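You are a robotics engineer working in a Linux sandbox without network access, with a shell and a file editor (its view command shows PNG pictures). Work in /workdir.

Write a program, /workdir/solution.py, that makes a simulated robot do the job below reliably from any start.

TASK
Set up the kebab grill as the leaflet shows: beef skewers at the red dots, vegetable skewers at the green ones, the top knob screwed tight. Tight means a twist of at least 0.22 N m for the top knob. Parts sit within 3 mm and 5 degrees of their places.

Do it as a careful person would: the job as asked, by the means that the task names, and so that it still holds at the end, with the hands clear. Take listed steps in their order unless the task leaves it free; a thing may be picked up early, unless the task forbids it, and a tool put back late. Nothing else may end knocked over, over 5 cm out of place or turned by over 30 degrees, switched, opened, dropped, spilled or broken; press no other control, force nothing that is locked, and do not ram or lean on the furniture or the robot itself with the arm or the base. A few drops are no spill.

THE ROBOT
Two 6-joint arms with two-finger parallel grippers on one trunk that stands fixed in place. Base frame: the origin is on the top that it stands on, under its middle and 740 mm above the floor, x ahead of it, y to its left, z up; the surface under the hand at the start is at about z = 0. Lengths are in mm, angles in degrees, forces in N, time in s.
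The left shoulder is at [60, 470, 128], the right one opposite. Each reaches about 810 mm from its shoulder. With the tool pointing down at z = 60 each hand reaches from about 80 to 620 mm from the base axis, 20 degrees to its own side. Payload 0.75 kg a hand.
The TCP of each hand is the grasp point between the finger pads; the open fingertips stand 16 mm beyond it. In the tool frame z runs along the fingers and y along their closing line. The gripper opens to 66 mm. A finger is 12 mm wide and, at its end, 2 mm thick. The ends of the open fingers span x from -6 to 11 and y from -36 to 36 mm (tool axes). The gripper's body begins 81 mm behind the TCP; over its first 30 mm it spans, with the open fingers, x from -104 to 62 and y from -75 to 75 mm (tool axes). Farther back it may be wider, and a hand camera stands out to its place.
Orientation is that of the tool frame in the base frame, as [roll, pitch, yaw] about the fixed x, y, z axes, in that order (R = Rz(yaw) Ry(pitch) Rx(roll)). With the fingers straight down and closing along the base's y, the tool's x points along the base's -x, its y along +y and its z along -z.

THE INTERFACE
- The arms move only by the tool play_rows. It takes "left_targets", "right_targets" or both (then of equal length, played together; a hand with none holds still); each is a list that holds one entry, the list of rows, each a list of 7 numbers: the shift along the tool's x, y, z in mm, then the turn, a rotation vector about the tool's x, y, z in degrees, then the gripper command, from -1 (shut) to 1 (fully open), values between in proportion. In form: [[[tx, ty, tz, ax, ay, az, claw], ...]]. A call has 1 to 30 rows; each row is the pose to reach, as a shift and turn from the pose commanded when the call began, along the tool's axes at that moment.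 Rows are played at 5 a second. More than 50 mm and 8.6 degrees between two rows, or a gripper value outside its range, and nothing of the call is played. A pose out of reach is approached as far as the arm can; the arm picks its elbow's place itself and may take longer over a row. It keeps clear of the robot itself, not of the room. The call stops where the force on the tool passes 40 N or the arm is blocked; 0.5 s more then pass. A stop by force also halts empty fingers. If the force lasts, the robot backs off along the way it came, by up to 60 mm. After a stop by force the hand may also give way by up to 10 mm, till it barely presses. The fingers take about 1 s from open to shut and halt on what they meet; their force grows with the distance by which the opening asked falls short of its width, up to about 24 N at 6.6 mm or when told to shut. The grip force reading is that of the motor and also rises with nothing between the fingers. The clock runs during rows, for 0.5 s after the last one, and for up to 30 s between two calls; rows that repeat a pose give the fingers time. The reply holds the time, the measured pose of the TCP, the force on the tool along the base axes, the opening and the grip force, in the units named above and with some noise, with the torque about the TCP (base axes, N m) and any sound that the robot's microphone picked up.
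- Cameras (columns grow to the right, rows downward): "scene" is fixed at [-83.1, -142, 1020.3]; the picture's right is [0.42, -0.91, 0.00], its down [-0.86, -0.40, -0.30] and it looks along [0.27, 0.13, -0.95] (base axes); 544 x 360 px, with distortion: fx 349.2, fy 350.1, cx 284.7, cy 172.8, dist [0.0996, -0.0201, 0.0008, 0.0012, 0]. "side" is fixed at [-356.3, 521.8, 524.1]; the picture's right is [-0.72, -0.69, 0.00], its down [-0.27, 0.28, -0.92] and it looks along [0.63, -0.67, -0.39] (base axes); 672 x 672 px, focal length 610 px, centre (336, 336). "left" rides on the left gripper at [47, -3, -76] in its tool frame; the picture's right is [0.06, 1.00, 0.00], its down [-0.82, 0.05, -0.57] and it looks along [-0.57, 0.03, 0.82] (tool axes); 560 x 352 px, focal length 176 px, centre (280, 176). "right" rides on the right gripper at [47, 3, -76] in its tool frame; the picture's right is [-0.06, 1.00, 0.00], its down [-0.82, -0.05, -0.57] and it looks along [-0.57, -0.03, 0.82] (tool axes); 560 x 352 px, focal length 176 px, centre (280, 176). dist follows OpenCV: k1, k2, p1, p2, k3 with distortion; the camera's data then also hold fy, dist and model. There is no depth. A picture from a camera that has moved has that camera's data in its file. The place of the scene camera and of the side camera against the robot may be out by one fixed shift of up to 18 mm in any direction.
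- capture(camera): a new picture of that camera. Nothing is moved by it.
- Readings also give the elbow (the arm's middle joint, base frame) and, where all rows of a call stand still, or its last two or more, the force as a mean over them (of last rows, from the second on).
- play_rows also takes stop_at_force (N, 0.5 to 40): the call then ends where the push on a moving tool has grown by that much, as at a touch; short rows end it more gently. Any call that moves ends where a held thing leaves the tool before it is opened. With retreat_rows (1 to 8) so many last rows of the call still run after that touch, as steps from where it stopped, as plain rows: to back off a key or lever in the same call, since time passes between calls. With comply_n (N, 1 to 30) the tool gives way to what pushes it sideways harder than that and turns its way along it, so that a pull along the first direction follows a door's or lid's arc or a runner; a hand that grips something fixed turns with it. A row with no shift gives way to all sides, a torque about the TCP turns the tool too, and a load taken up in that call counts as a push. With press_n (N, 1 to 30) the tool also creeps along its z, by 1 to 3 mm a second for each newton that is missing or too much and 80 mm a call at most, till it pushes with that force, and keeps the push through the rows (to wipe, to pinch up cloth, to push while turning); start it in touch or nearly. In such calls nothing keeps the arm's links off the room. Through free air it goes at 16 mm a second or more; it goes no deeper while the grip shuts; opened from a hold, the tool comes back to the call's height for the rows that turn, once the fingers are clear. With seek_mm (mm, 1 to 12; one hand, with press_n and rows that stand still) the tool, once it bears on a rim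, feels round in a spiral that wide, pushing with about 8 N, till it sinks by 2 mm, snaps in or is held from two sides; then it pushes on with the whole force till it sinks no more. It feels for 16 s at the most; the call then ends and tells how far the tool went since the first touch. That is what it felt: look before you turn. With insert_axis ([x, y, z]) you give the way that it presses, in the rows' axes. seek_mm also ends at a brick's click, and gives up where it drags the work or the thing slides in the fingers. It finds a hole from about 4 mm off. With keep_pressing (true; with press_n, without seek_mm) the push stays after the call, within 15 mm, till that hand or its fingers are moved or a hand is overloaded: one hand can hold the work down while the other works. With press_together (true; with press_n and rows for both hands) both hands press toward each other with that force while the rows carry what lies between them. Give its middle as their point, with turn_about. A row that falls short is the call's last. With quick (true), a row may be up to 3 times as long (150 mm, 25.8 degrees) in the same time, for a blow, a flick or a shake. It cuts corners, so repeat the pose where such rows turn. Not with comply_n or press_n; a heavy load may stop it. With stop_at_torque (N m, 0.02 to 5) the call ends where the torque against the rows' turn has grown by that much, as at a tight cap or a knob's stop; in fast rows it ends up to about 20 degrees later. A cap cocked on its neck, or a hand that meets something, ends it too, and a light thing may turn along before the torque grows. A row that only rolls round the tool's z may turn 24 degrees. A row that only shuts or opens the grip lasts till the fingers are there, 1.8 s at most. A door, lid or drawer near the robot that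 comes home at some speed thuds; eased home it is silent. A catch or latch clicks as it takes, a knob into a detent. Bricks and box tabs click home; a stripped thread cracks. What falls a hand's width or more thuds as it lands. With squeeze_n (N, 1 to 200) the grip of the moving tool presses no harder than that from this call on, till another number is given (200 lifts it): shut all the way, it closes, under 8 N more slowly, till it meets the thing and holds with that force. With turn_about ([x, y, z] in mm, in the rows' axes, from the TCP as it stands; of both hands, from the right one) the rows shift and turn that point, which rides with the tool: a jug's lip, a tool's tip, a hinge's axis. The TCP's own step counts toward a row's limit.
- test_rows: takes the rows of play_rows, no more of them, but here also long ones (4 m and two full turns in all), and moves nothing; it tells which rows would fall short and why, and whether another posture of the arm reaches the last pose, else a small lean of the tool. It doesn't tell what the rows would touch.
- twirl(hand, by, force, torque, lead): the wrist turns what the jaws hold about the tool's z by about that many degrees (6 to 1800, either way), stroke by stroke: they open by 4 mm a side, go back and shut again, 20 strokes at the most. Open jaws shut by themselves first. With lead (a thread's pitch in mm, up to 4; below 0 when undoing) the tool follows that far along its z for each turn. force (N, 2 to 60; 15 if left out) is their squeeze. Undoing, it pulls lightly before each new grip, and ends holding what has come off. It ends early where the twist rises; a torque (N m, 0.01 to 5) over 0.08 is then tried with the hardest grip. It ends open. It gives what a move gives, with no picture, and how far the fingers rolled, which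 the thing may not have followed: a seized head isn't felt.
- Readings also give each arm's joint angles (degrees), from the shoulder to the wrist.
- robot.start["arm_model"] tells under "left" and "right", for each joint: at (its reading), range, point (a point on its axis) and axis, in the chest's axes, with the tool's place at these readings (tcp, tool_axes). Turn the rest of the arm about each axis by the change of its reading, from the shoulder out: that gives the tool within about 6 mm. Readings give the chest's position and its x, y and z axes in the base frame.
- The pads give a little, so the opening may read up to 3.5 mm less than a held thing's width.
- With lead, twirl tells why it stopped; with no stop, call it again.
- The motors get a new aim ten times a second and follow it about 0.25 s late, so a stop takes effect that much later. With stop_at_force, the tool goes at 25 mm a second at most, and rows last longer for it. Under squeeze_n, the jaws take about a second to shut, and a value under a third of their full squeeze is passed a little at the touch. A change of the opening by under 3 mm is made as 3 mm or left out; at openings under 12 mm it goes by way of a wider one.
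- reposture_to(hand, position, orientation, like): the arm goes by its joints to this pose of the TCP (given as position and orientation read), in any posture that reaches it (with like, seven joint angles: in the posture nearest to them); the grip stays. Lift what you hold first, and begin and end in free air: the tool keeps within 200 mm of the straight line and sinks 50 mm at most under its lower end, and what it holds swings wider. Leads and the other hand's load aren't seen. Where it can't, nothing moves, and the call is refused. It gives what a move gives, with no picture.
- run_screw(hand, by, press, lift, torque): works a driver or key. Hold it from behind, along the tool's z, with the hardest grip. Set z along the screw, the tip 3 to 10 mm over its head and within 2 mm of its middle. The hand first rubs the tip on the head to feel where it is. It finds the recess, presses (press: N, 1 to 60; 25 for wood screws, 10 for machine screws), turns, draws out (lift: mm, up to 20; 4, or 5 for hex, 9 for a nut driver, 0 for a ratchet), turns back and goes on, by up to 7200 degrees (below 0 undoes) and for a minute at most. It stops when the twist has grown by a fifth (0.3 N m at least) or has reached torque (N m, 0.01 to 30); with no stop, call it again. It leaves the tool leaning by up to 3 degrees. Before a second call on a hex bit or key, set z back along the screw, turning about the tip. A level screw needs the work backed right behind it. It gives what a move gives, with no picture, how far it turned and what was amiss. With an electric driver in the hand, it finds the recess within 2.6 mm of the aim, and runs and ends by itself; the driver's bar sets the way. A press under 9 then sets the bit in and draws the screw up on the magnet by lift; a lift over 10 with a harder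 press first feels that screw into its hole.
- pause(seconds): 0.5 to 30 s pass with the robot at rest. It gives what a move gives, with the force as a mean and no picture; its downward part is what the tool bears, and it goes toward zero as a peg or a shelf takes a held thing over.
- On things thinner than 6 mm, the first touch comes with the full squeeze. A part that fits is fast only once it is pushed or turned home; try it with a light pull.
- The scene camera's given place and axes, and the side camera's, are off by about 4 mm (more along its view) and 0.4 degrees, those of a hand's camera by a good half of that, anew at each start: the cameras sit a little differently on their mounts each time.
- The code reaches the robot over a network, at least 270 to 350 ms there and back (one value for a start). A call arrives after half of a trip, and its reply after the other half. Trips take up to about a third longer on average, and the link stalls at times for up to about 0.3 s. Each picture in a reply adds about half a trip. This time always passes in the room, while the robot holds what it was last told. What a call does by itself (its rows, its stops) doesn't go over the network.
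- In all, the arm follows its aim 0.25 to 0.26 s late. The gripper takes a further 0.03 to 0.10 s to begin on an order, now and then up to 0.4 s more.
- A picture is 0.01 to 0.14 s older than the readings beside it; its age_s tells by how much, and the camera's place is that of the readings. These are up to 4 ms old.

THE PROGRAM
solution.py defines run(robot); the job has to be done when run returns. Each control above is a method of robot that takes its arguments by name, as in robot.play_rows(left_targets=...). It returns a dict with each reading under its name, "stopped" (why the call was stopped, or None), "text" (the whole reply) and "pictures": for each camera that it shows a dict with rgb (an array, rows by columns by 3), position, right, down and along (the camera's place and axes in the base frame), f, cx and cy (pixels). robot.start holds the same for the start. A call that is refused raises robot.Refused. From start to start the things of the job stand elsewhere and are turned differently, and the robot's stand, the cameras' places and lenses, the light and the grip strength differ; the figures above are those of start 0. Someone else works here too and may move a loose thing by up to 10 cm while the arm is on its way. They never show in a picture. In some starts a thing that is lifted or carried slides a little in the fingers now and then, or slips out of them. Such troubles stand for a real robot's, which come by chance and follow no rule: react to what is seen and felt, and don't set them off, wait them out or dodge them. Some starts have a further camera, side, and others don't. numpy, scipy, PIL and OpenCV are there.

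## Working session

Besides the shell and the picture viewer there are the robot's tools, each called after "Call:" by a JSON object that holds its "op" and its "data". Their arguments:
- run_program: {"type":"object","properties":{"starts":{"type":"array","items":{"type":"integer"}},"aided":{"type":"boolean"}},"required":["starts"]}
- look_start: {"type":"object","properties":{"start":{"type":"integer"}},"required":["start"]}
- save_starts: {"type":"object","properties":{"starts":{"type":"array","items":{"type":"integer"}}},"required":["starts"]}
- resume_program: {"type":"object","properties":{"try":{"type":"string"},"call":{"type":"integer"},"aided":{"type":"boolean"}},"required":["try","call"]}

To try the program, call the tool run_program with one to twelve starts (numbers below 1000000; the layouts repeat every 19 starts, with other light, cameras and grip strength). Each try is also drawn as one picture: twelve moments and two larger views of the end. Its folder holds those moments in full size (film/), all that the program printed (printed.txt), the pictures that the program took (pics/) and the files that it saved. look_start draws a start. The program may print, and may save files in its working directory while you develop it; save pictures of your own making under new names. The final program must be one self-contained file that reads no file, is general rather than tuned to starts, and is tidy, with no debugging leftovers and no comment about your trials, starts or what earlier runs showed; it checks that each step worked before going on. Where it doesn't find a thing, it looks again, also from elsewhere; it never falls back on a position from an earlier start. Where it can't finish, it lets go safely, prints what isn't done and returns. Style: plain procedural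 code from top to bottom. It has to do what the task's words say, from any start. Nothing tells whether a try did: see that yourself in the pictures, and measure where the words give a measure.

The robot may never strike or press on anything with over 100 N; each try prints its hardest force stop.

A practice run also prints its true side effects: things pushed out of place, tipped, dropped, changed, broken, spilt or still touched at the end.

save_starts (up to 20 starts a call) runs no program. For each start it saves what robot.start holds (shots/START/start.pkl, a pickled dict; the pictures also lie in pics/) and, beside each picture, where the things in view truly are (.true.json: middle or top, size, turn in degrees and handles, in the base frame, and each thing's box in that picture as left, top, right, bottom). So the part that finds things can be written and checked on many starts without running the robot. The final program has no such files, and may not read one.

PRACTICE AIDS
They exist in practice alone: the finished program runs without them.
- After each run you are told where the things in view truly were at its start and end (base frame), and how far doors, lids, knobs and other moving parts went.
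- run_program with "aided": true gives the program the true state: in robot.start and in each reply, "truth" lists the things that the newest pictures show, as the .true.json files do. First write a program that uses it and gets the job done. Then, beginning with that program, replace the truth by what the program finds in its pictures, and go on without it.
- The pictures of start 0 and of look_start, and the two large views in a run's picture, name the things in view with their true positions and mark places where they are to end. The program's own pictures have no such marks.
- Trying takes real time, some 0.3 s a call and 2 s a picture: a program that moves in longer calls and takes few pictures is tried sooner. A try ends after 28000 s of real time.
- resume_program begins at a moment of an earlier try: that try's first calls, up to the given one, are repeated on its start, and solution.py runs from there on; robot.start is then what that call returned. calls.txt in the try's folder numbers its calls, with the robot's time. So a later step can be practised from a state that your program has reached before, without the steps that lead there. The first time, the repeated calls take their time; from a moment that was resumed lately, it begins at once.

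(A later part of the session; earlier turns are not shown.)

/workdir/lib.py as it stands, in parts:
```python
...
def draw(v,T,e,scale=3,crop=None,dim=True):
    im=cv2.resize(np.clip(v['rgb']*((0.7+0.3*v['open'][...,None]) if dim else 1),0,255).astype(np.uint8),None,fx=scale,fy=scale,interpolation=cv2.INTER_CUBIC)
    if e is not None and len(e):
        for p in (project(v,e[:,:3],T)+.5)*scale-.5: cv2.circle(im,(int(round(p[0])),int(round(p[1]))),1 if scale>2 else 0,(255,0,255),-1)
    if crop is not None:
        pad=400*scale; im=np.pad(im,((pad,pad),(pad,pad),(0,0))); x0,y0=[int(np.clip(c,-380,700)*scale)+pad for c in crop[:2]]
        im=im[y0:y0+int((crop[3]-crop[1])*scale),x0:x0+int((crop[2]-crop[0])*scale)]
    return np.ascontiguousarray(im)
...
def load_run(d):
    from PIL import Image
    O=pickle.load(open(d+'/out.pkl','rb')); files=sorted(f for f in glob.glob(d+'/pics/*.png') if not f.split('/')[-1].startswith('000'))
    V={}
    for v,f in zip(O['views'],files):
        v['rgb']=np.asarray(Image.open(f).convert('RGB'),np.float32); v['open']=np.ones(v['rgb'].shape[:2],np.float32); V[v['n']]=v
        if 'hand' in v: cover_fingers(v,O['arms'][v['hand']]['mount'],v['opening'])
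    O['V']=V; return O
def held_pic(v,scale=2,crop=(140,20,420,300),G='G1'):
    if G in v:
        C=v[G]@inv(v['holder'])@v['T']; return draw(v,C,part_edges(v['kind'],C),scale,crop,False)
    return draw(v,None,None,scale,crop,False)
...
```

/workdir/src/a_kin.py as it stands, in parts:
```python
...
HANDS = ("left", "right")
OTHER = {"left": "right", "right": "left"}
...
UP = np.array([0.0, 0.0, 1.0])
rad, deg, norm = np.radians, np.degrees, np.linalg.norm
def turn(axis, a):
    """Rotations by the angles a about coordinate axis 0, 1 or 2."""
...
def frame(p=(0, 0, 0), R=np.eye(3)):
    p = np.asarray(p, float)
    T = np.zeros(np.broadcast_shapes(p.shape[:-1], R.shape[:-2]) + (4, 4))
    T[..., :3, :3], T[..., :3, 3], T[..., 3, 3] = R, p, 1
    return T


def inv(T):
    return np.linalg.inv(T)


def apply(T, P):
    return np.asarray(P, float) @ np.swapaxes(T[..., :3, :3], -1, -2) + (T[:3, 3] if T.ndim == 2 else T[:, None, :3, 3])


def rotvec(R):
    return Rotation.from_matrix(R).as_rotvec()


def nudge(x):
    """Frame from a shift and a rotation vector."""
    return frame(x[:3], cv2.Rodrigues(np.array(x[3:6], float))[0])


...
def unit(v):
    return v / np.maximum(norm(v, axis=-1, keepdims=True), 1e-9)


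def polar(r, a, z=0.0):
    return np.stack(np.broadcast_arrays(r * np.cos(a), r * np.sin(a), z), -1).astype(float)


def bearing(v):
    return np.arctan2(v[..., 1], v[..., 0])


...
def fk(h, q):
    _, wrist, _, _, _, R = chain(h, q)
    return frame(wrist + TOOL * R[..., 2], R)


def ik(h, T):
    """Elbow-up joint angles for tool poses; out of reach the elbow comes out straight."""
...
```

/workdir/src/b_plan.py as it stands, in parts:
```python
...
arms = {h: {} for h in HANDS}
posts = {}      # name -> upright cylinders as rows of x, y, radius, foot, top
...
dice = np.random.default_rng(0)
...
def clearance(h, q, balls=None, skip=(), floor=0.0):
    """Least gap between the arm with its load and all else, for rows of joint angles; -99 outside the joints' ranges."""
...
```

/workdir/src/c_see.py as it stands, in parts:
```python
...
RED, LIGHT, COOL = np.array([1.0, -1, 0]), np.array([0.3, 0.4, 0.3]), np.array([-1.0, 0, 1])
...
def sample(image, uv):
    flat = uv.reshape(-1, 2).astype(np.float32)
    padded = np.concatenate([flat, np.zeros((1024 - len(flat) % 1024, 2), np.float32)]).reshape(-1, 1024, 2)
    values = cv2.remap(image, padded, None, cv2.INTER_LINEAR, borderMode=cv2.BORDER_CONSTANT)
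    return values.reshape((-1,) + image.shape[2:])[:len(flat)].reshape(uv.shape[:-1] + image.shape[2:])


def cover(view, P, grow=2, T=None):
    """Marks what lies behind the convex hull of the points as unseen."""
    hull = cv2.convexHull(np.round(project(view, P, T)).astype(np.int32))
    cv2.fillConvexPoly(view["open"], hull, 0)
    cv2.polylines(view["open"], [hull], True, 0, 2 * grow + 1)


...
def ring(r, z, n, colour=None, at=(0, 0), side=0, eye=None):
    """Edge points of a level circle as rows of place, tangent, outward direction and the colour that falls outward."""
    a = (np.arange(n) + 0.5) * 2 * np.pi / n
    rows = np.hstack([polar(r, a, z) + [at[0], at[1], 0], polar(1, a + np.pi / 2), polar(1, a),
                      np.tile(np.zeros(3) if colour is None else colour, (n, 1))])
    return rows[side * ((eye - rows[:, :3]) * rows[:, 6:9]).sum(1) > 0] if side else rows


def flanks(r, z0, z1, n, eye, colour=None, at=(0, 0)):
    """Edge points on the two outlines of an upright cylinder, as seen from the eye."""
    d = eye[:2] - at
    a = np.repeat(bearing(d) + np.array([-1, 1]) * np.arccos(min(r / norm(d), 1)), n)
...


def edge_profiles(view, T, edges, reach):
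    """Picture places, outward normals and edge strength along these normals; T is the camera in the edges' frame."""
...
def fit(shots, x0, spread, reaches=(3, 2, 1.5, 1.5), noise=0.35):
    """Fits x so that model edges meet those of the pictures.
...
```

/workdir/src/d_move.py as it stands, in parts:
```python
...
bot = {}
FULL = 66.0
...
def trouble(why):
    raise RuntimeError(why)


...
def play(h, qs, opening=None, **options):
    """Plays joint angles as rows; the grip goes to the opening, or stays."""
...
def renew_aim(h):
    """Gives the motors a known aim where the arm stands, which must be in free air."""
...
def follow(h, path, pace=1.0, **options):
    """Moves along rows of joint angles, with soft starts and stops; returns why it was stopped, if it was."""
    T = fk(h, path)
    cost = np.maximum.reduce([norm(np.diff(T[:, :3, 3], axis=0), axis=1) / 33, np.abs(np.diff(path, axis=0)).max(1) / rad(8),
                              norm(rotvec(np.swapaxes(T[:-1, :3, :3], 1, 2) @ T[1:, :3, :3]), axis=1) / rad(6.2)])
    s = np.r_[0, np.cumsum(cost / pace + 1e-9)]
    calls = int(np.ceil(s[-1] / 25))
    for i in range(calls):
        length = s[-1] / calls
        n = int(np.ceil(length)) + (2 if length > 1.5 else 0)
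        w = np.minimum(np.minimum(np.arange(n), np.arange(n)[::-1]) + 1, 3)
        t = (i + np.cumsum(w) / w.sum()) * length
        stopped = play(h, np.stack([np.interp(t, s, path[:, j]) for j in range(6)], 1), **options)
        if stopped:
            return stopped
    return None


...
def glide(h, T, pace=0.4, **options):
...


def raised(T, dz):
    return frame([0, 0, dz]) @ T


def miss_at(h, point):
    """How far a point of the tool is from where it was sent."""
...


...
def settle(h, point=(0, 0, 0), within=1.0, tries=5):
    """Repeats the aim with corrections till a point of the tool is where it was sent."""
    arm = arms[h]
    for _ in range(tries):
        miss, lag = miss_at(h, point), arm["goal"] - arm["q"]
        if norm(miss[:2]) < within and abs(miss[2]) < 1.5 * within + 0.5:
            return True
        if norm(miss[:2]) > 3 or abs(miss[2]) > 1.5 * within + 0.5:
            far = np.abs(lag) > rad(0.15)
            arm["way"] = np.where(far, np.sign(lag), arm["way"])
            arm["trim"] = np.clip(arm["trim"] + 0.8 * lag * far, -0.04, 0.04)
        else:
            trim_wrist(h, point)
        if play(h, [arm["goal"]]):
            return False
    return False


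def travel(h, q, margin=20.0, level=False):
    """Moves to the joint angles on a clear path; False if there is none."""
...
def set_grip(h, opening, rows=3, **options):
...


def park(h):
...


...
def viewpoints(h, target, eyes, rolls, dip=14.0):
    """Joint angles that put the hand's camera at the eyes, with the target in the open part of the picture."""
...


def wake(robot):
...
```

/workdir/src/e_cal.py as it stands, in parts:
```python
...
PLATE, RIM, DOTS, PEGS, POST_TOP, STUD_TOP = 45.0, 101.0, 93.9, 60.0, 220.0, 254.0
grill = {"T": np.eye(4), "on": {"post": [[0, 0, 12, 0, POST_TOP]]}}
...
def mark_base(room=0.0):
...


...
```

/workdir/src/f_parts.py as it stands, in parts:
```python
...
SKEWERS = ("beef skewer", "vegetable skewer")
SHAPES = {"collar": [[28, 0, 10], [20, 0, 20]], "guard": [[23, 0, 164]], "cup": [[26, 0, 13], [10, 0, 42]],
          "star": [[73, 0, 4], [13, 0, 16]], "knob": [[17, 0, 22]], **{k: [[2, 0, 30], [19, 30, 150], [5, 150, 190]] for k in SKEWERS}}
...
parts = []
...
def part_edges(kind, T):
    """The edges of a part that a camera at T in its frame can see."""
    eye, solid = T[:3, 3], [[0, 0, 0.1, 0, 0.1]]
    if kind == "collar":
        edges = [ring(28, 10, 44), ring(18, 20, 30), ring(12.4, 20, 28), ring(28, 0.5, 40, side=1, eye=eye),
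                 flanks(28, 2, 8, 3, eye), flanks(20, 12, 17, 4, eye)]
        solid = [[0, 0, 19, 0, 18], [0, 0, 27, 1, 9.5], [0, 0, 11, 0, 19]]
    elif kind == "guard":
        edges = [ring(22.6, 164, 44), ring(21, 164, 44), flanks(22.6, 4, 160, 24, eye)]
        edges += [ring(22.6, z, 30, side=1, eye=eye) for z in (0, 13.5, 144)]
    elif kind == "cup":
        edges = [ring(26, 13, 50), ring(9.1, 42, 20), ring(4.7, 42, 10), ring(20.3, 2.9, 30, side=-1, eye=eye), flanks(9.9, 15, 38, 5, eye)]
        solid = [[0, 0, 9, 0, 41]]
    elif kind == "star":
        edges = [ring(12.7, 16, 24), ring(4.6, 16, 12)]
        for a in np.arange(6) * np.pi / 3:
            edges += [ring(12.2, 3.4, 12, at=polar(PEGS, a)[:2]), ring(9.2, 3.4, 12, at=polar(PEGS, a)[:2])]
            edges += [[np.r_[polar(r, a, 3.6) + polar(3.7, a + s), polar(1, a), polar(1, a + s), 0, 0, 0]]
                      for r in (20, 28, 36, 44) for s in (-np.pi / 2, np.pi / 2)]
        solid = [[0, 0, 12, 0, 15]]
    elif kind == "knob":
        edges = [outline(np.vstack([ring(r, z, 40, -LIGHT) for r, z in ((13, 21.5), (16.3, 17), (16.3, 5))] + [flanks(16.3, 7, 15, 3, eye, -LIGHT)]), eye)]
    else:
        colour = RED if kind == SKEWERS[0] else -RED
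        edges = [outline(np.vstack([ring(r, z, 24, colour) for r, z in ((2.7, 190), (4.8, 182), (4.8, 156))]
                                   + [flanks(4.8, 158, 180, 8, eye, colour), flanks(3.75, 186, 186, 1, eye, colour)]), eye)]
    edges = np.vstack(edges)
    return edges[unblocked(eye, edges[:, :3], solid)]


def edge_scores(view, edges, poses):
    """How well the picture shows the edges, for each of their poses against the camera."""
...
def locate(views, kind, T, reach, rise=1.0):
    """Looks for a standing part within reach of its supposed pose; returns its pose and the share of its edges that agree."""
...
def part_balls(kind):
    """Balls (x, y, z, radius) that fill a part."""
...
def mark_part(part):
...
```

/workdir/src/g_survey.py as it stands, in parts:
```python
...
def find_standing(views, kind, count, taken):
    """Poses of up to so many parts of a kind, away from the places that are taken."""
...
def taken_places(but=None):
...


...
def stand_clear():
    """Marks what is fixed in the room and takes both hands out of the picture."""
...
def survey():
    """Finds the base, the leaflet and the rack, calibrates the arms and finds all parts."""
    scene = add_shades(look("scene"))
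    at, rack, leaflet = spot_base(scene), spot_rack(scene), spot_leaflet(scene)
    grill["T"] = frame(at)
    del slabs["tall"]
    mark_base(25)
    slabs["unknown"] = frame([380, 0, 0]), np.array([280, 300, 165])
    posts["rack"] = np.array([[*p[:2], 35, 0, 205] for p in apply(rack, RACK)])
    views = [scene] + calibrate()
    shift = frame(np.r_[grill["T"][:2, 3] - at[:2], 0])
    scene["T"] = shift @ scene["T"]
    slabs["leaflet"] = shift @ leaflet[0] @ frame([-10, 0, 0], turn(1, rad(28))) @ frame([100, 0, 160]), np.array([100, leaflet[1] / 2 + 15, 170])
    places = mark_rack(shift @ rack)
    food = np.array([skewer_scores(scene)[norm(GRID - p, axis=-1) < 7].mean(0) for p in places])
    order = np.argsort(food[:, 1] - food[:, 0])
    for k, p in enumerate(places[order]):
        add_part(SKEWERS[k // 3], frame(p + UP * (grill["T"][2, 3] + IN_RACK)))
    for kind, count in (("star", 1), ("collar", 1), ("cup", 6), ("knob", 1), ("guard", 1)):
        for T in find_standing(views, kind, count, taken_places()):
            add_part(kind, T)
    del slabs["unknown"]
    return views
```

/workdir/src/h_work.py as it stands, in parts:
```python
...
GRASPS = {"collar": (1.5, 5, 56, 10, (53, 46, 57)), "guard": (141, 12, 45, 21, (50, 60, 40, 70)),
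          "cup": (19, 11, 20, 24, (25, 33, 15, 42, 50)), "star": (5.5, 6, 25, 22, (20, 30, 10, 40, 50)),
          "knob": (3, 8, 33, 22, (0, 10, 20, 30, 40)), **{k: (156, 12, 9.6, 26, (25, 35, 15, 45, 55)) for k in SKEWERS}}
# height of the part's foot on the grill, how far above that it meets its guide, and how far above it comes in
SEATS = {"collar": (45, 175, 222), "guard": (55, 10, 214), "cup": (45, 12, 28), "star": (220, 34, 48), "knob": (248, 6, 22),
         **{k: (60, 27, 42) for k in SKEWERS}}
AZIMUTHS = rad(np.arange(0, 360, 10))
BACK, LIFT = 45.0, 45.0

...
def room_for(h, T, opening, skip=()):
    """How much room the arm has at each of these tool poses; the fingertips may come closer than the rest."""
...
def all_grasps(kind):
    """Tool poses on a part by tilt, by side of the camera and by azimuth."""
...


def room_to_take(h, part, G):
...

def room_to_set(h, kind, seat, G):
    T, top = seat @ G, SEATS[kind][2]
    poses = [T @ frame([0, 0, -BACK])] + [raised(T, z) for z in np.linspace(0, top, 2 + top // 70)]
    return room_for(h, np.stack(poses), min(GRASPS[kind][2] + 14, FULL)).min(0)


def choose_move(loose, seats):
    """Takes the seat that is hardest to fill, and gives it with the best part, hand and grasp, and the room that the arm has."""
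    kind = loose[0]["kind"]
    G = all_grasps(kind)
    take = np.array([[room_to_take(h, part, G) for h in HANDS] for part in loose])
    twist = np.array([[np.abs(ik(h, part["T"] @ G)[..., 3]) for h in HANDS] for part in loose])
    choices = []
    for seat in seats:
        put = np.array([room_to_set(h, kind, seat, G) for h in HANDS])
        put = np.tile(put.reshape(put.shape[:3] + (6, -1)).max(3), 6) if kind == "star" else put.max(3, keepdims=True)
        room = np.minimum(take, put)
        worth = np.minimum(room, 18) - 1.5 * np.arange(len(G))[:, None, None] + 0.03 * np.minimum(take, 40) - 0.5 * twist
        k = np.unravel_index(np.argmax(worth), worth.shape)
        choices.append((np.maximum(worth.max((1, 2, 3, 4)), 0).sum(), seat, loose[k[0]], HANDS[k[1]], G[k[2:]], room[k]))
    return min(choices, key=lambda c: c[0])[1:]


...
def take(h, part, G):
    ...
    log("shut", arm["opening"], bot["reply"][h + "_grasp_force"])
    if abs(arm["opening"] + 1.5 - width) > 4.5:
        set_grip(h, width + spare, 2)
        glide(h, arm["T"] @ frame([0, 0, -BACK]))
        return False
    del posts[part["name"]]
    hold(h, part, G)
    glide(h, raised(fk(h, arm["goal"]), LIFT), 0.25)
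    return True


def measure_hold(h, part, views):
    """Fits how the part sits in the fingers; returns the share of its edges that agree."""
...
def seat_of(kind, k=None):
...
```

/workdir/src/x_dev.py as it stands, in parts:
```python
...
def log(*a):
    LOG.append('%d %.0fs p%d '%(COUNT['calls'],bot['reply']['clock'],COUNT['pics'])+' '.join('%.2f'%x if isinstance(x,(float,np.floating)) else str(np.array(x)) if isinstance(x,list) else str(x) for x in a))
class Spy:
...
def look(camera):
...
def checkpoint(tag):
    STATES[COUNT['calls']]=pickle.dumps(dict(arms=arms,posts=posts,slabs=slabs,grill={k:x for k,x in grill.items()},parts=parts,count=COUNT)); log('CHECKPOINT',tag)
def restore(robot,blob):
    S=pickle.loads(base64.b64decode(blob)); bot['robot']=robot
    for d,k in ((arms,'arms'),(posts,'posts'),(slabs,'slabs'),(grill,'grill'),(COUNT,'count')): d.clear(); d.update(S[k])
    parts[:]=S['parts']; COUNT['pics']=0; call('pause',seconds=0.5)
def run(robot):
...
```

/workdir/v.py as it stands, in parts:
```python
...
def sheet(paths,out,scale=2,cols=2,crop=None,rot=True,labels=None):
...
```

View /workdir/view/a.png

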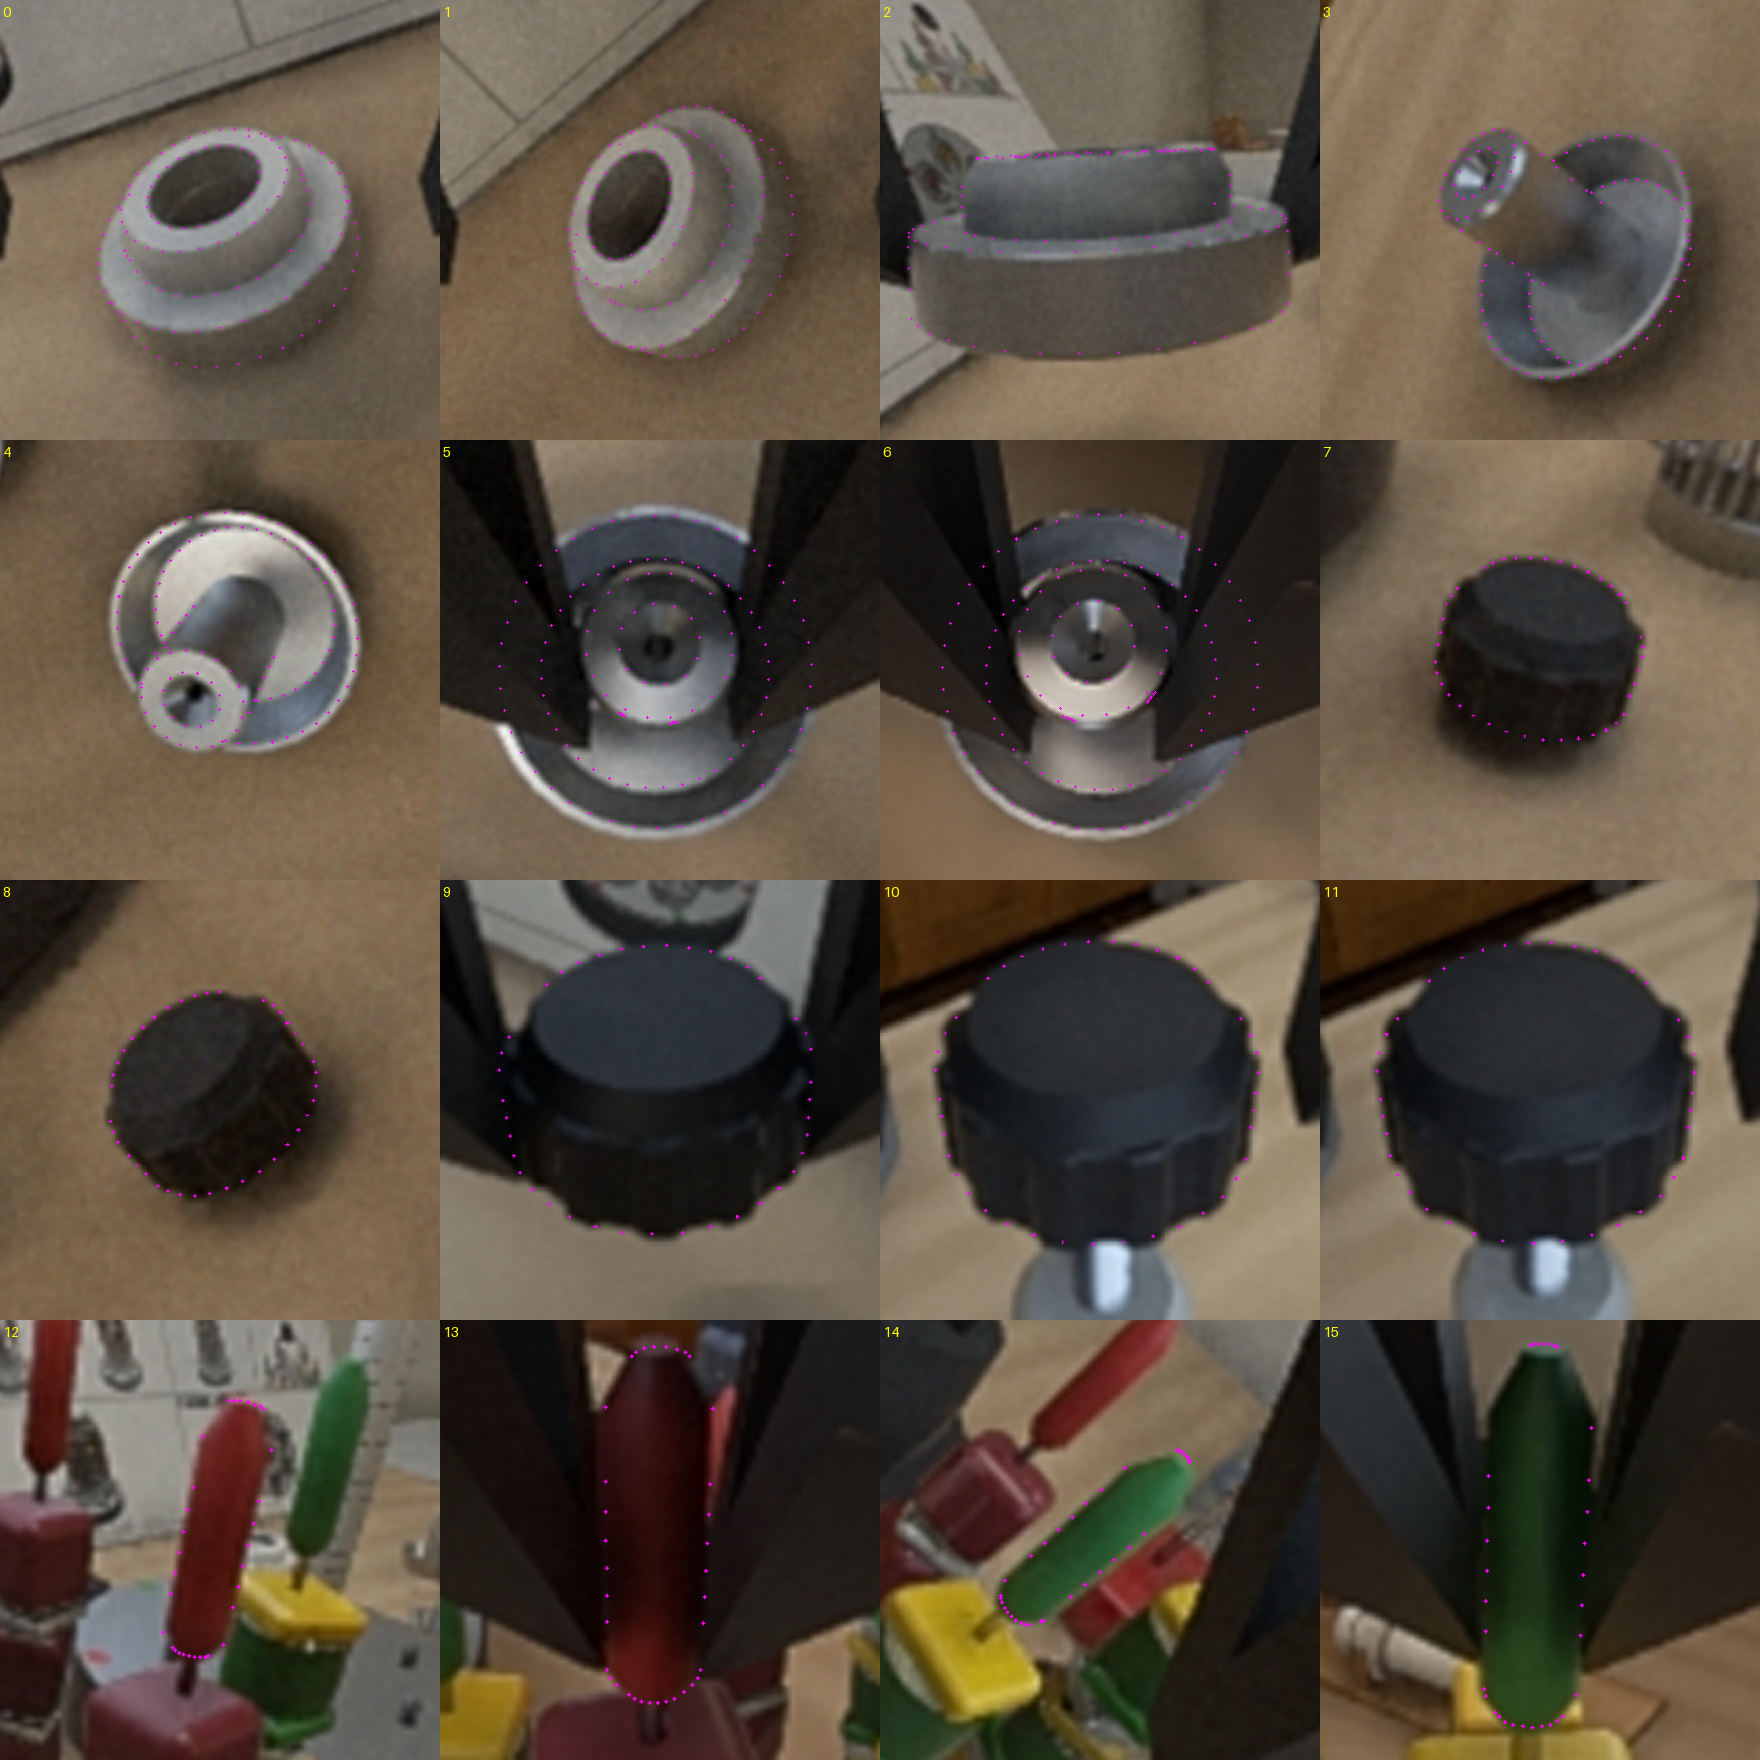

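```bash
cd /workdir && python - <<'E'
exec(open('lib.py').read())
ims=[];lab=[]
O=load_run('runs/007_start12'); V=O['V']
for n in (28,29,30,33,34,35,36,37,38,41,42,43):
    v=V[n]; ims.append(held_pic(v,2,(215,0,345,240),'none')); lab.append(str(n))
sheet(ims,'view/a.png',1,6,labels=lab)
for n in (35,43): print([(t['name'][:4],t['centre'],t['tilt'],t['foot_top_z']) for t in O['truth'][n] if t['centre'][2]>120])
E
```

```text
[('keba', [310.0, -10.0, 127.0], 0, [0.0, 254.0]), ('beef', [339.0, 41.0, 155.0], 0, [60.0, 250.0])]
[('keba', [310.0, -10.0, 127.0], 0, [0.0, 254.0]), ('vege', [282.0, -63.0, 155.0], 2, [59.0, 250.0]), ('beef', [339.0, 41.0, 155.0], 1, [60.0, 250.0])]
```

View /workdir/view/a.png

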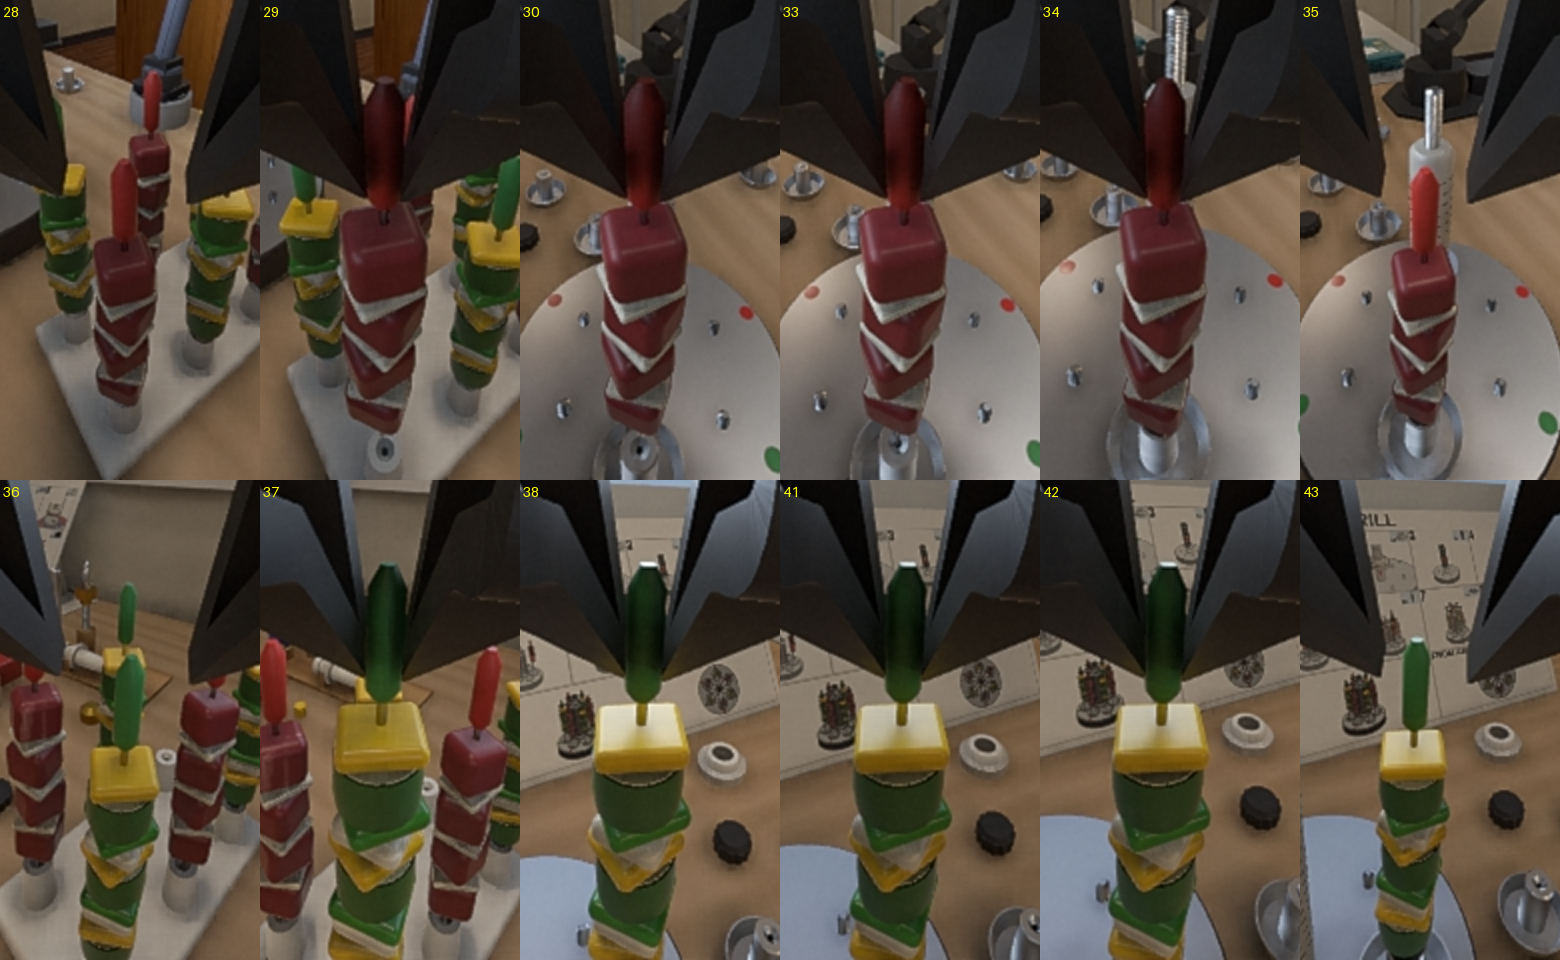

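```bash
cd /workdir && python - <<'E'
def sub(f,a,b):
    s=open(f).read(); assert a in s,(f,a); open(f,'w').write(s.replace(a,b))
f='src/f_parts.py'
sub(f,'''[ring(28, 10, 44), ring(18, 20, 30), ring(12.4, 20, 28), ring(28, 0.5, 40, side=1, eye=eye),
                 flanks(28, 2, 8, 3, eye), flanks(20, 12, 17, 4, eye)]
        solid = [[0, 0, 19, 0, 18], [0, 0, 27, 1, 9.5], [0, 0, 11, 0, 19]]''','''[ring(27.9, 10.7, 48), ring(18.1, 21, 32), ring(12.3, 21, 28), ring(28, -0.5, 48, side=1, eye=eye),
                 flanks(28, 2, 8, 3, eye), flanks(20.2, 12, 17, 4, eye)]
        solid = [[0, 0, 19, 0, 19], [0, 0, 27, 1, 10]]''')
sub(f,'''ring(r, z, 40, -LIGHT) for r, z in ((13, 21.5), (16.3, 17), (16.3, 5))] + [flanks(16.3, 7, 15, 3, eye, -LIGHT)]''','''ring(r, z, 70, -LIGHT) for r, z in ((12.9, 21.4), (16.7, 15.8), (16.7, 6.1))] + [flanks(16.7, 8, 14, 3, eye, -LIGHT)]''')
sub(f,'''((2.7, 190), (4.8, 182), (4.8, 156))]
                                   + [flanks(4.8, 158, 180, 8, eye, colour), flanks(3.75, 186, 186, 1, eye, colour)]''','''((2, 190), (4.7, 183.5), (4.7, 156.5), (3.4, 154.5))]
                                   + [flanks(4.7, 159, 181, 8, eye, colour)]''')
sub(f,'ring(26, 13, 50), ring(9.1, 42, 20), ring(4.7, 42, 10)','ring(26, 13, 60), ring(9.5, 41.7, 24), ring(4.8, 42, 16)')
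sub('src/d_move.py','0.8 * lag * far, -0.04, 0.04)','0.8 * lag * far, -0.015, 0.015)')
sub('src/d_move.py','''            return True
        if norm(miss[:2]) > 3''','''            return True
        if norm(miss) > 12:
            return False
        if norm(miss[:2]) > 3''')
sub('src/d_move.py','''    if stopped:
        trouble("a move was stopped: " + str(stopped))
    return True''','''    if stopped:
        trouble("a move was " + str(stopped))
    return True''')
f='src/h_work.py'; s=open(f).read()
a=s.index('def choose_move')
s=s[:a]
s=s.replace('''"knob": (3, 8, 33, 22, (0, 10, 20, 30, 40))''','''"knob": (3, 8, 33, 22, (20, 10, 28, 36))''').replace('"knob": (248, 6, 22)','"knob": (247, 7, 24)')
s=s.replace('min(GRASPS[kind][2] + 14, FULL)','GRASPS[kind][2] + 0.75 * GRASPS[kind][3]')
s=s.replace('BACK, LIFT = 45.0, 45.0','''# how much better it is to have the camera above the fingers than under them
OVERHEAD = {"collar": 0, "guard": -4, "cup": 3, "star": 0, "knob": 4, **{k: -12 for k in SKEWERS}}
BACK, LIFT, PITCH = 45.0, 45.0, 1.25''')
s+='''def seat_of(kind, place):
    """Where a part belongs: on the post, or on the peg of that number."""
    return grill["T"] @ frame(polar(0 if place is None else PEGS, (place or 0) * np.pi / 3, SEATS[kind][0]))


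def choose_move(loose, places):
    """Takes the place that is hardest to fill, and gives it with the best part, hand and grasp, and the room that the arm has."""
    kind = loose[0]["kind"]
    G = all_grasps(kind)
    take = np.array([[room_to_take(h, part, G) for h in HANDS] for part in loose])
    twist = np.array([[np.abs(ik(h, part["T"] @ G)[..., 3]) for h in HANDS] for part in loose])
    liking = -1.5 * np.arange(len(G))[:, None, None] + np.array([[0], [OVERHEAD[kind]]]) - max(OVERHEAD[kind], 0)
    choices = []
    for place in places:
        put = np.array([room_to_set(h, kind, seat_of(kind, place), G) for h in HANDS])
        put = np.tile(put.reshape(put.shape[:3] + (6, -1)).max(3), 6) if kind == "star" else put.max(3, keepdims=True)
        room = np.minimum(take, put)
        worth = np.minimum(room, 18) + 3 * np.minimum(room - 6, 0) + liking + 0.03 * np.minimum(take, 40) - 0.5 * twist
        k = np.unravel_index(np.argmax(worth), worth.shape)
        choices.append((np.maximum(worth.max((1, 2, 3, 4)), 0).sum(), place, loose[k[0]], HANDS[k[1]], G[k[2:]], room[k]))
    return min(choices, key=lambda c: c[0])[1:]


def hold(h, part, G):
    """Notes the tool's pose on the part that it holds."""
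    part["grasp"] = G
    balls = part_balls(part["kind"])
    arms[h]["load"] = np.c_[apply(inv(G), balls[:, :3]), balls[:, 3]]


def holding(h, part):
    return abs(arms[h]["opening"] + 1.5 - GRASPS[part["kind"]][2]) < 4.5


def food_edges(view, C):
    """Edges between the pieces of food on a skewer, as the camera at C in its frame sees them."""
    a, z = np.meshgrid(bearing(C[:3, 3]) + np.linspace(-0.6, 0.6, 7), np.arange(45, 150, 0.2), indexing="ij")
    P = polar(11, a, z)
    edges = np.dstack([P, polar(1, a + np.pi / 2), 0 * P + UP, 0 * P]).reshape(-1, 12)
    uv, normal, strength = edge_profiles(view, C, edges, 0)
    fall, strength = sample(view["rgb"], uv - normal) - sample(view["rgb"], uv + normal), strength[:, 1].reshape(a.shape)
    edges[:, 9:] = unit(fall)
    return edges[((strength == ndimage.maximum_filter1d(strength, 35)) & (strength > 7)).ravel()]


def take(h, part, G):
    """Goes for the part and lifts it; False if it isn't where it was or isn't caught."""
    kind, arm = part["kind"], arms[h]
    width, spare = GRASPS[kind][2:4]
    park(OTHER[h])
    set_grip(h, width + spare, 1)
    if not travel(h, ik(h, part["T"] @ G @ frame([0, 0, -BACK]))):
        trouble("there is no way to the " + kind)
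    T, share = locate([look(h)], kind, part["T"], 12)
    log("locate", part["name"], share, T[:3, 3] - part["T"][:3, 3])
    if share < 0.55:
        return False
    part["T"] = T
    mark_part(part)
    glide(h, T @ G @ frame([0, 0, -BACK + 10]), 0.3)
    glide(h, T @ G, 0.3)
    settle(h, (0, 0, 8), 1.2, 3)
    miss = miss_at(h, (0, 0, 8))
    set_grip(h, 0, 1)
    log("shut", miss, arm["opening"], bot["reply"][h + "_grasp_force"])
    if not holding(h, part):
        set_grip(h, width + spare, 1)
        glide(h, arm["T"] @ frame([0, 0, -BACK]))
        return False
    view = look(h) if kind in SKEWERS else None
    G = inv(T) @ (view["tool"] if view else arm["T"])
    G = G @ frame([0, apply(inv(G), [0, 0, GRASPS[kind][0] + 8])[1], 0])
    part["food"] = food_edges(view, G @ arm["mount"]) if view else np.zeros((0, 12))
    del posts[part["name"]]
    hold(h, part, G)
    glide(h, raised(fk(h, arm["goal"]), LIFT), 0.25)
    return holding(h, part)


def measure_hold(h, part):
    """Looks how the part sits in the fingers; returns the picture."""
    kind, G, view, eye = part["kind"], part["grasp"], look(h), arms[h]["mount"]
    pinch = frame([0, 0, 16 - GRASPS[kind][1]]) @ frame(R=inv(G)[:3, :3] @ turn(2, bearing(G[:3, 1]) - np.pi / 2))

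    def model(C):
        return np.vstack([part_edges(kind, C), part["food"]])

    def refine(start, spread):
        u, _, share, _ = fit([(view, lambda u: inv(pinch @ nudge(u) @ inv(pinch) @ start) @ eye, model)], np.zeros(6), spread)
        return share, pinch @ nudge(u) @ inv(pinch) @ start

    lean = 0.02 if kind in SKEWERS + ("guard", "star") else 0.008
    share, pose = refine(inv(G), [1.0, 0.2, 0.15 if kind == "cup" else 0.4, 0.005, lean, 0.02 if kind == "star" else 1e-4])
    x, z, pitch = (a.ravel() for a in np.meshgrid(np.arange(-5, 5.1), np.arange(-12, 4.1), rad(np.arange(-14, 14.1, 0.02 / lean))))
    slides = pinch @ frame(np.c_[x, 0 * x, z], turn(1, pitch)) @ inv(pinch) @ inv(G)
    score = edge_scores(view, model(G @ eye), inv(eye) @ slides) - 0.004 * np.hypot(2 * x, z) - 0.2 * np.abs(pitch)
    wide = refine(slides[np.argmax(score)], [1.0, 0.2, 0.5, 0.005, lean, 0.03 if kind == "star" else 1e-4])
    for name, (s, P) in (("hold", (share, pose)), ("wide", wide)):
        D = inv(pinch) @ P @ G @ pinch
        log(name, kind, s, D[:3, 3], deg(rotvec(D[:3, :3])))
    if wide[0] > share + 0.15:
        share, pose = wide
    view.update(kind=kind, G0=G, G1=inv(pose), holder=view["tool"], food=part["food"])
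    if share > 0.45:
        hold(h, part, inv(pose))
    return view


def check_base(view, h):
    """Follows small shifts of the base in a hand's picture; False if the base isn't where it was."""
    for *centre, r in arms[h]["load"]:
        cover(view, centre + r * np.vstack([np.eye(3), -np.eye(3)]) * 1.3, 2, arms[h]["mount"])
    B = grill["T"]
    shot = view, lambda u: inv(B @ nudge(np.r_[u[:3], 0, 0, u[3]])) @ view["T"], base_edges
    u, H, share, count = fit([shot], np.zeros(4), [1.0, 1.0, 0.4, 0.01])
    log("base", share, count, u * [1, 1, 1, 57])
    return share > 0.4 or count < 10


def bring(h, part, place):
    """Carries the part to above its place; returns its turn there, as suits the arm."""
    kind = part["kind"]
    turns = frame(R=turn(2, AZIMUTHS[::6] if kind == "star" else AZIMUTHS))
    room = room_to_set(h, kind, seat_of(kind, place) @ turns, part["grasp"])
    qs = ik(h, raised(seat_of(kind, place) @ turns @ part["grasp"], SEATS[kind][2]))
    worth = np.minimum(room, 20) - 0.5 * np.abs(qs[:, 3]) - 0.3 * np.abs(qs - arms[h]["q"]).sum(1)
    for k in np.argsort(-worth)[:4]:
        log("bring", room[k], deg(qs[k]))
        if room[k] > 1 and travel(h, qs[k], 14, True):
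            return turns[k]
    trouble("there is no way to the place of the " + kind)


def lower(h, part, seat):
    """Lowers the part onto its guide and down till it bears; False, with the part raised again, if it doesn't go on."""
    kind, G = part["kind"], part["grasp"]
    _, entry, top = SEATS[kind]
    foot = inv(G)[:3, 3]

    def state():
        at, miss = apply(inv(seat), apply(arms[h]["T"], foot)), miss_at(h, foot)
        log("  at", at, "miss", miss, bot["reply"][h + "_force"])
        return at[2], -miss[2]

    def sink(z, pace=0.15):
        if glide(h, raised(seat @ G, z), pace):
            trouble("the %s was stopped on its way down" % kind)
        return state()

    def descend(start, end):
        return all(sink(z)[1] < 5 for z in np.linspace(start, end, 2 + int(start - end) // 22)[1:])

    def feel_in():
        for radius in (0, 1.5, 3.0, 4.5, 6.0):
            if radius:
                play(h, ik(h, frame(polar(radius * np.r_[np.ones(12), 0], np.arange(13) * np.pi / 5.5, entry - 7)) @ seat @ G))
            z, lag = state() if radius else sink(entry - 7, 0.1)
            if lag < 3.5:
                return True
        return False

    if top > entry + 25:
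        glide(h, raised(seat @ G, top), 0.2)
        settle(h, foot, 1.5, 2)
    if descend(top, entry + 5):
        settle(h, foot, 0.7, 4)
        state()
        if feel_in() and (entry < 30 or descend(entry - 7, 6)):
            z, lag = sink(-5)
            if lag < 3 and kind != "knob":
                z, lag = sink(-10)
            if z < 6:
                sink(z - 0.5)
                return True
    glide(h, raised(seat @ G, top), 0.2)
    return False


def release(h, part):
    width, spare = GRASPS[part["kind"]][2:4]
    set_grip(h, width + 0.75 * spare, 2)
    arms[h]["load"] = np.zeros((0, 4))
    glide(h, fk(h, arms[h]["goal"]) @ frame([0, 0, -BACK]), 0.3)


def screw_down(h, part, seat):
    """Turns the held knob down the stud, stroke by stroke, till it is tight."""
    arm, G = arms[h], part["grasp"]

    def turned(a, z):
        return seat @ frame(polar(0, a, z), turn(2, a)) @ G

    angles = rad(np.arange(-180, 181, 5))
    fits = np.minimum(room_for(h, turned(angles, 0), 48), room_for(h, turned(angles, -12), 48)) > 5
    fits &= np.abs(np.gradient(ik(h, turned(angles, 0)), axis=0)).max(1) < 0.25
    fits[36] = True
    labels = ndimage.label(fits)[0]
    low, high = angles[labels == labels[36]][[0, -1]]
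    a, z = 0.0, apply(inv(seat), apply(arm["T"], inv(G)[:3, 3]))[2] - 1.5
    log("range", deg(low), deg(high), z)
    for stroke in range(int(14 * 2 * np.pi / (high - low))):
        sink = PITCH * (a - low) / (2 * np.pi)
        stopped = follow(h, ik(h, turned(np.linspace(a, low, 60), np.linspace(z, z - sink, 60))), 1.0, stop_at_torque=0.3)
        z = max(z - sink, -12)
        log("stroke", stroke, stopped, z, apply(inv(seat), apply(arm["T"], inv(G)[:3, 3])), bot["reply"][h + "_force"], 100 * np.array(bot["reply"][h + "_moment"]), arm["opening"])
        if stopped:
            return True
        set_grip(h, 46, 1)
        follow(h, ik(h, turned(np.linspace(low, high, 60), z)), 1.15)
        a = high
        if stroke % 4 == 0:
            T, share = locate([look(h)], "knob", raised(seat, z), 3, 4.0)
            log("knob at", share, apply(inv(seat), T[:3, 3]))
        set_grip(h, 0, 1)
    return False


def mount(place, part, h, G, room):
    kind = part["kind"]
    log("MOUNT", part["name"], place, h, room, deg(np.arccos(-G[2, 2])), "under" if G[2, 0] < 0 else "over", deg(ik(h, part["T"] @ G)))
    if room < 1 or not take(h, part, G):
        return False
    spin = bring(h, part, place)
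    for _ in range(3):
        check_base(measure_hold(h, part), h)
        seat = seat_of(kind, place) @ spin
        if lower(h, part, seat):
            break
    else:
        trouble("the %s doesn't go on" % kind)
    if kind == "knob":
        screw_down(h, part, seat)
        return True
    release(h, part)
    view = look(h)
    T, share = locate([view], kind, seat, 6 if kind in SKEWERS else 3, 4.0)
    log("PLACED", part["name"], share, apply(inv(seat), T[:3, 3]))
    part.update(T=seat, placed=True)
    grill["on"][part["name"]] = [[*apply(inv(grill["T"]), seat[:3, 3])[:2], r, SEATS[kind][0] + foot, SEATS[kind][0] + top] for r, foot, top in SHAPES[kind]]
    mark_base()
    check_base(view, h)
    return True


def find_again(part):
    """Looks for a part that isn't where it was."""
    for h in HANDS:
        set_grip(h, FULL, 1)
        arms[h]["load"] = np.zeros((0, 4))
        park(h)
    views = [look("scene")]
    views[0]["T"] = bot["scene"]
    for h in HANDS:
        eyes = part["T"][:3, 3] * [1, 1, 0] + polar(dice.uniform(0, 200, 400), dice.uniform(-np.pi, np.pi, 400), dice.uniform(280, 380, 400))
        qs = viewpoints(h, part["T"][:3, 3] * [1, 1, 0], eyes, dice.uniform(-np.pi, np.pi, 400), 20)
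        good = np.flatnonzero(clearance(h, qs) > 30)
        if len(good) and travel(h, qs[good[np.argmin(norm(eyes[good, :2] - part["T"][:2, 3], axis=1))]]):
            views.append(look(h))
            park(h)
    found = find_standing(views, part["kind"], 1, taken_places(part)) if part["kind"] not in SKEWERS else []
    log("AGAIN", part["name"], [T[:3, 3] - part["T"][:3, 3] for T in found])
    if not found:
        trouble("the %s isn't found" % part["kind"])
    part["T"] = found[0]
    mark_part(part)


STEPS = (("collar", [None]), ("guard", [None]), ("cup", range(6)), (SKEWERS[0], (1, 3, 5)), (SKEWERS[1], (0, 2, 4)), ("star", [None]), ("knob", [None]))


def assemble():
    for kind, places in STEPS:
        for attempt in range(len(places) + 4):
            free = [k for k in places if k not in [p.get("place", -1) for p in parts if p["kind"] == kind and p["placed"]]]
            if not free:
                break
            place, part, *how = choose_move([p for p in parts if p["kind"] == kind and not p["placed"]], free)
            try:
                done = mount(place, part, *how)
            except RuntimeError as why:
                log("TROUBLE", why)
                look("left"), look("right"), look("scene")
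                raise
            if done:
                part.update(place=place, placed=True)
            else:
                find_again(part)
            checkpoint(part["name"])

'''
open(f,'w').write(s)
sub('src/g_survey.py','''    scene["T"] = shift @ scene["T"]
''','''    bot["scene"] = scene["T"] = shift @ scene["T"]
''')
sub('src/x_dev.py',"parts=parts,count=COUNT))","parts=parts,count=COUNT,bot={k:x for k,x in bot.items() if k not in('robot','reply')}))")
sub('src/x_dev.py',"    parts[:]=S['parts'];","    bot.update(S['bot']); parts[:]=S['parts'];")
sub('src/x_dev.py',"str(np.array(x)) if isinstance(x,list)","str(np.array(x)).replace('\\n','') if isinstance(x,list)")
sub('lib.py',"draw(v,C,part_edges(v['kind'],C)","draw(v,C,np.vstack([part_edges(v['kind'],C),v.get('food',np.zeros((0,12)))])")
E
cat > src/y_full.py <<'E'
def dev_main(robot):
    wake(robot); stand_clear(); survey(); log('survey',' '.join('%s%d,%d'%(p['name'][:2],*p['T'][:2,3]) for p in parts)); checkpoint('survey')
    assemble()
    h=[h for h in HANDS if len(arms[h]['load'])][0]; arm=arms[h]; T0=arm['T']; B=grill['T']
    for k in range(1,12):
        play(h,[ik(h,B@frame(R=turn(2,rad(-3*k)))@inv(B)@T0)]*3); m=bot['reply'][h+'_moment']
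        log('more',3*k,100*np.array(m),deg(arm['goal']-arm['q']),arm['opening'],bot['reply']['text'].count('sound'))
        if m[2]>0.6: break
    set_grip(h,50,2); arm['load']=np.zeros((0,4)); renew_aim(h); glide(h,arm['T']@frame([0,0,-BACK])); check_base(look(h),h); park(h); look('scene')
E
cat > t31.py <<'E'
exec(open('lib.py').read())
def log(*a): print(*a)
ims=[]
for s,ns in ((0,(17,18,23,31,37)),(12,(17,23,29,30,37,38)),(5,(17,18))):
    O=load_run('runs/007_start%d'%s); V=O['V']; arms.update(O['arms']); G=None
    for n in ns:
        v=V[n]; look=lambda h:v; k=v['kind']
        if n not in(18,30,38): part={'kind':k,'grasp':v['G0'],'food':food_edges(v,v['G0']@arms[v['hand']]['mount']) if k in SKEWERS else np.zeros((0,12))}
        t0=time.time(); measure_hold(v['hand'],part); print('   ',len(part['food']),round(time.time()-t0,1))
E
python t31.py
```

```text
hold collar 0.58 [ 0.94  0.09 -0.93] [ 0.07  1.84 -0.  ]
wide collar 0.8333333333333334 [ 1.6  -0.04 -1.38] [-0.16 -0.44  0.  ]
    0 0.3
hold collar 0.3939393939393939 [-0.05  0.03 -0.24] [ 0.17 -0.15  0.  ]
wide collar 0.8172043010752689 [-1.09 -0.    3.84] [-0.57  0.26  0.01]
    0 0.3
hold guard 0.7411764705882353 [ 0.77 -0.03 -0.31] [ 0.12  0.64 -0.  ]
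wide guard 0.7674418604651163 [ 2.7   0.01 -0.97] [0.13 2.28 0.  ]
    0 0.9
hold cup 0.8513513513513513 [-0.14  0.08 -0.04] [0.25 0.21 0.  ]
wide cup 0.7333333333333333 [-0.1   0.12 -0.08] [0.22 0.37 0.  ]
    0 0.3
hold cup 0.765625 [-0.62 -0.05 -0.02] [ 0.15 -0.2   0.  ]
wide cup 0.4626865671641791 [ 0.01  0.01 -6.73] [-0.07  0.2  -0.  ]
    0 0.3
hold cup 0.7818181818181819 [ 0.98  0.08 -0.01] [0.3  0.23 0.  ]
wide cup 0.7636363636363637 [0.92 0.03 1.  ] [ 0.32 -0.22  0.  ]
    0 0.3
hold cup 0.6774193548387096 [ 0.72 -0.4  -0.1 ] [-0.03  0.01 -0.  ]
wide cup 0.6031746031746031 [ 0.91 -0.43 -1.18] [-0.16  0.67 -0.  ]
    0 0.2
hold beef skewer 0.9692307692307692 [ 0.1  -0.02 -0.14] [0.05 0.03 0.  ]
wide beef skewer 0.9692307692307692 [ 0.13 -0.02 -0.17] [0.06 0.04 0.  ]
    55 0.5
hold beef skewer 0.8615384615384616 [ 0.02  0.01 -0.14] [ 0.13  0.01 -0.  ]
wide beef skewer 0.8769230769230769 [ 0.07  0.   -0.19] [ 0.14  0.03 -0.  ]
    55 0.4
hold vegetable skewer 0.8846153846153846 [ 0.22 -0.08 -0.24] [0.05 0.05 0.  ]
wide vegetable skewer 0.8846153846153846 [ 0.33 -0.08 -0.33] [0.04 0.08 0.  ]
    63 0.4
hold vegetable skewer 0.7564102564102564 [-0.15  0.12 -0.27] [ 0.05 -0.12 -0.  ]
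wide vegetable skewer 0.7564102564102564 [-0.04  0.13 -0.36] [ 0.05 -0.08 -0.  ]
    63 0.5
hold knob 0.0 [-0.  0.  0.] [-0.  0.  0.]
wide knob 0.5217391304347826 [3.73 0.08 0.41] [0.02 3.04 0.  ]
    0 0.2
hold knob 0.4 [-0.29  0.02  0.09] [-0.05 -0.18  0.  ]
wide knob 0.425531914893617 [ 0.71  0.06 -0.78] [ 0.02 -1.92 -0.  ]
    0 0.2
```

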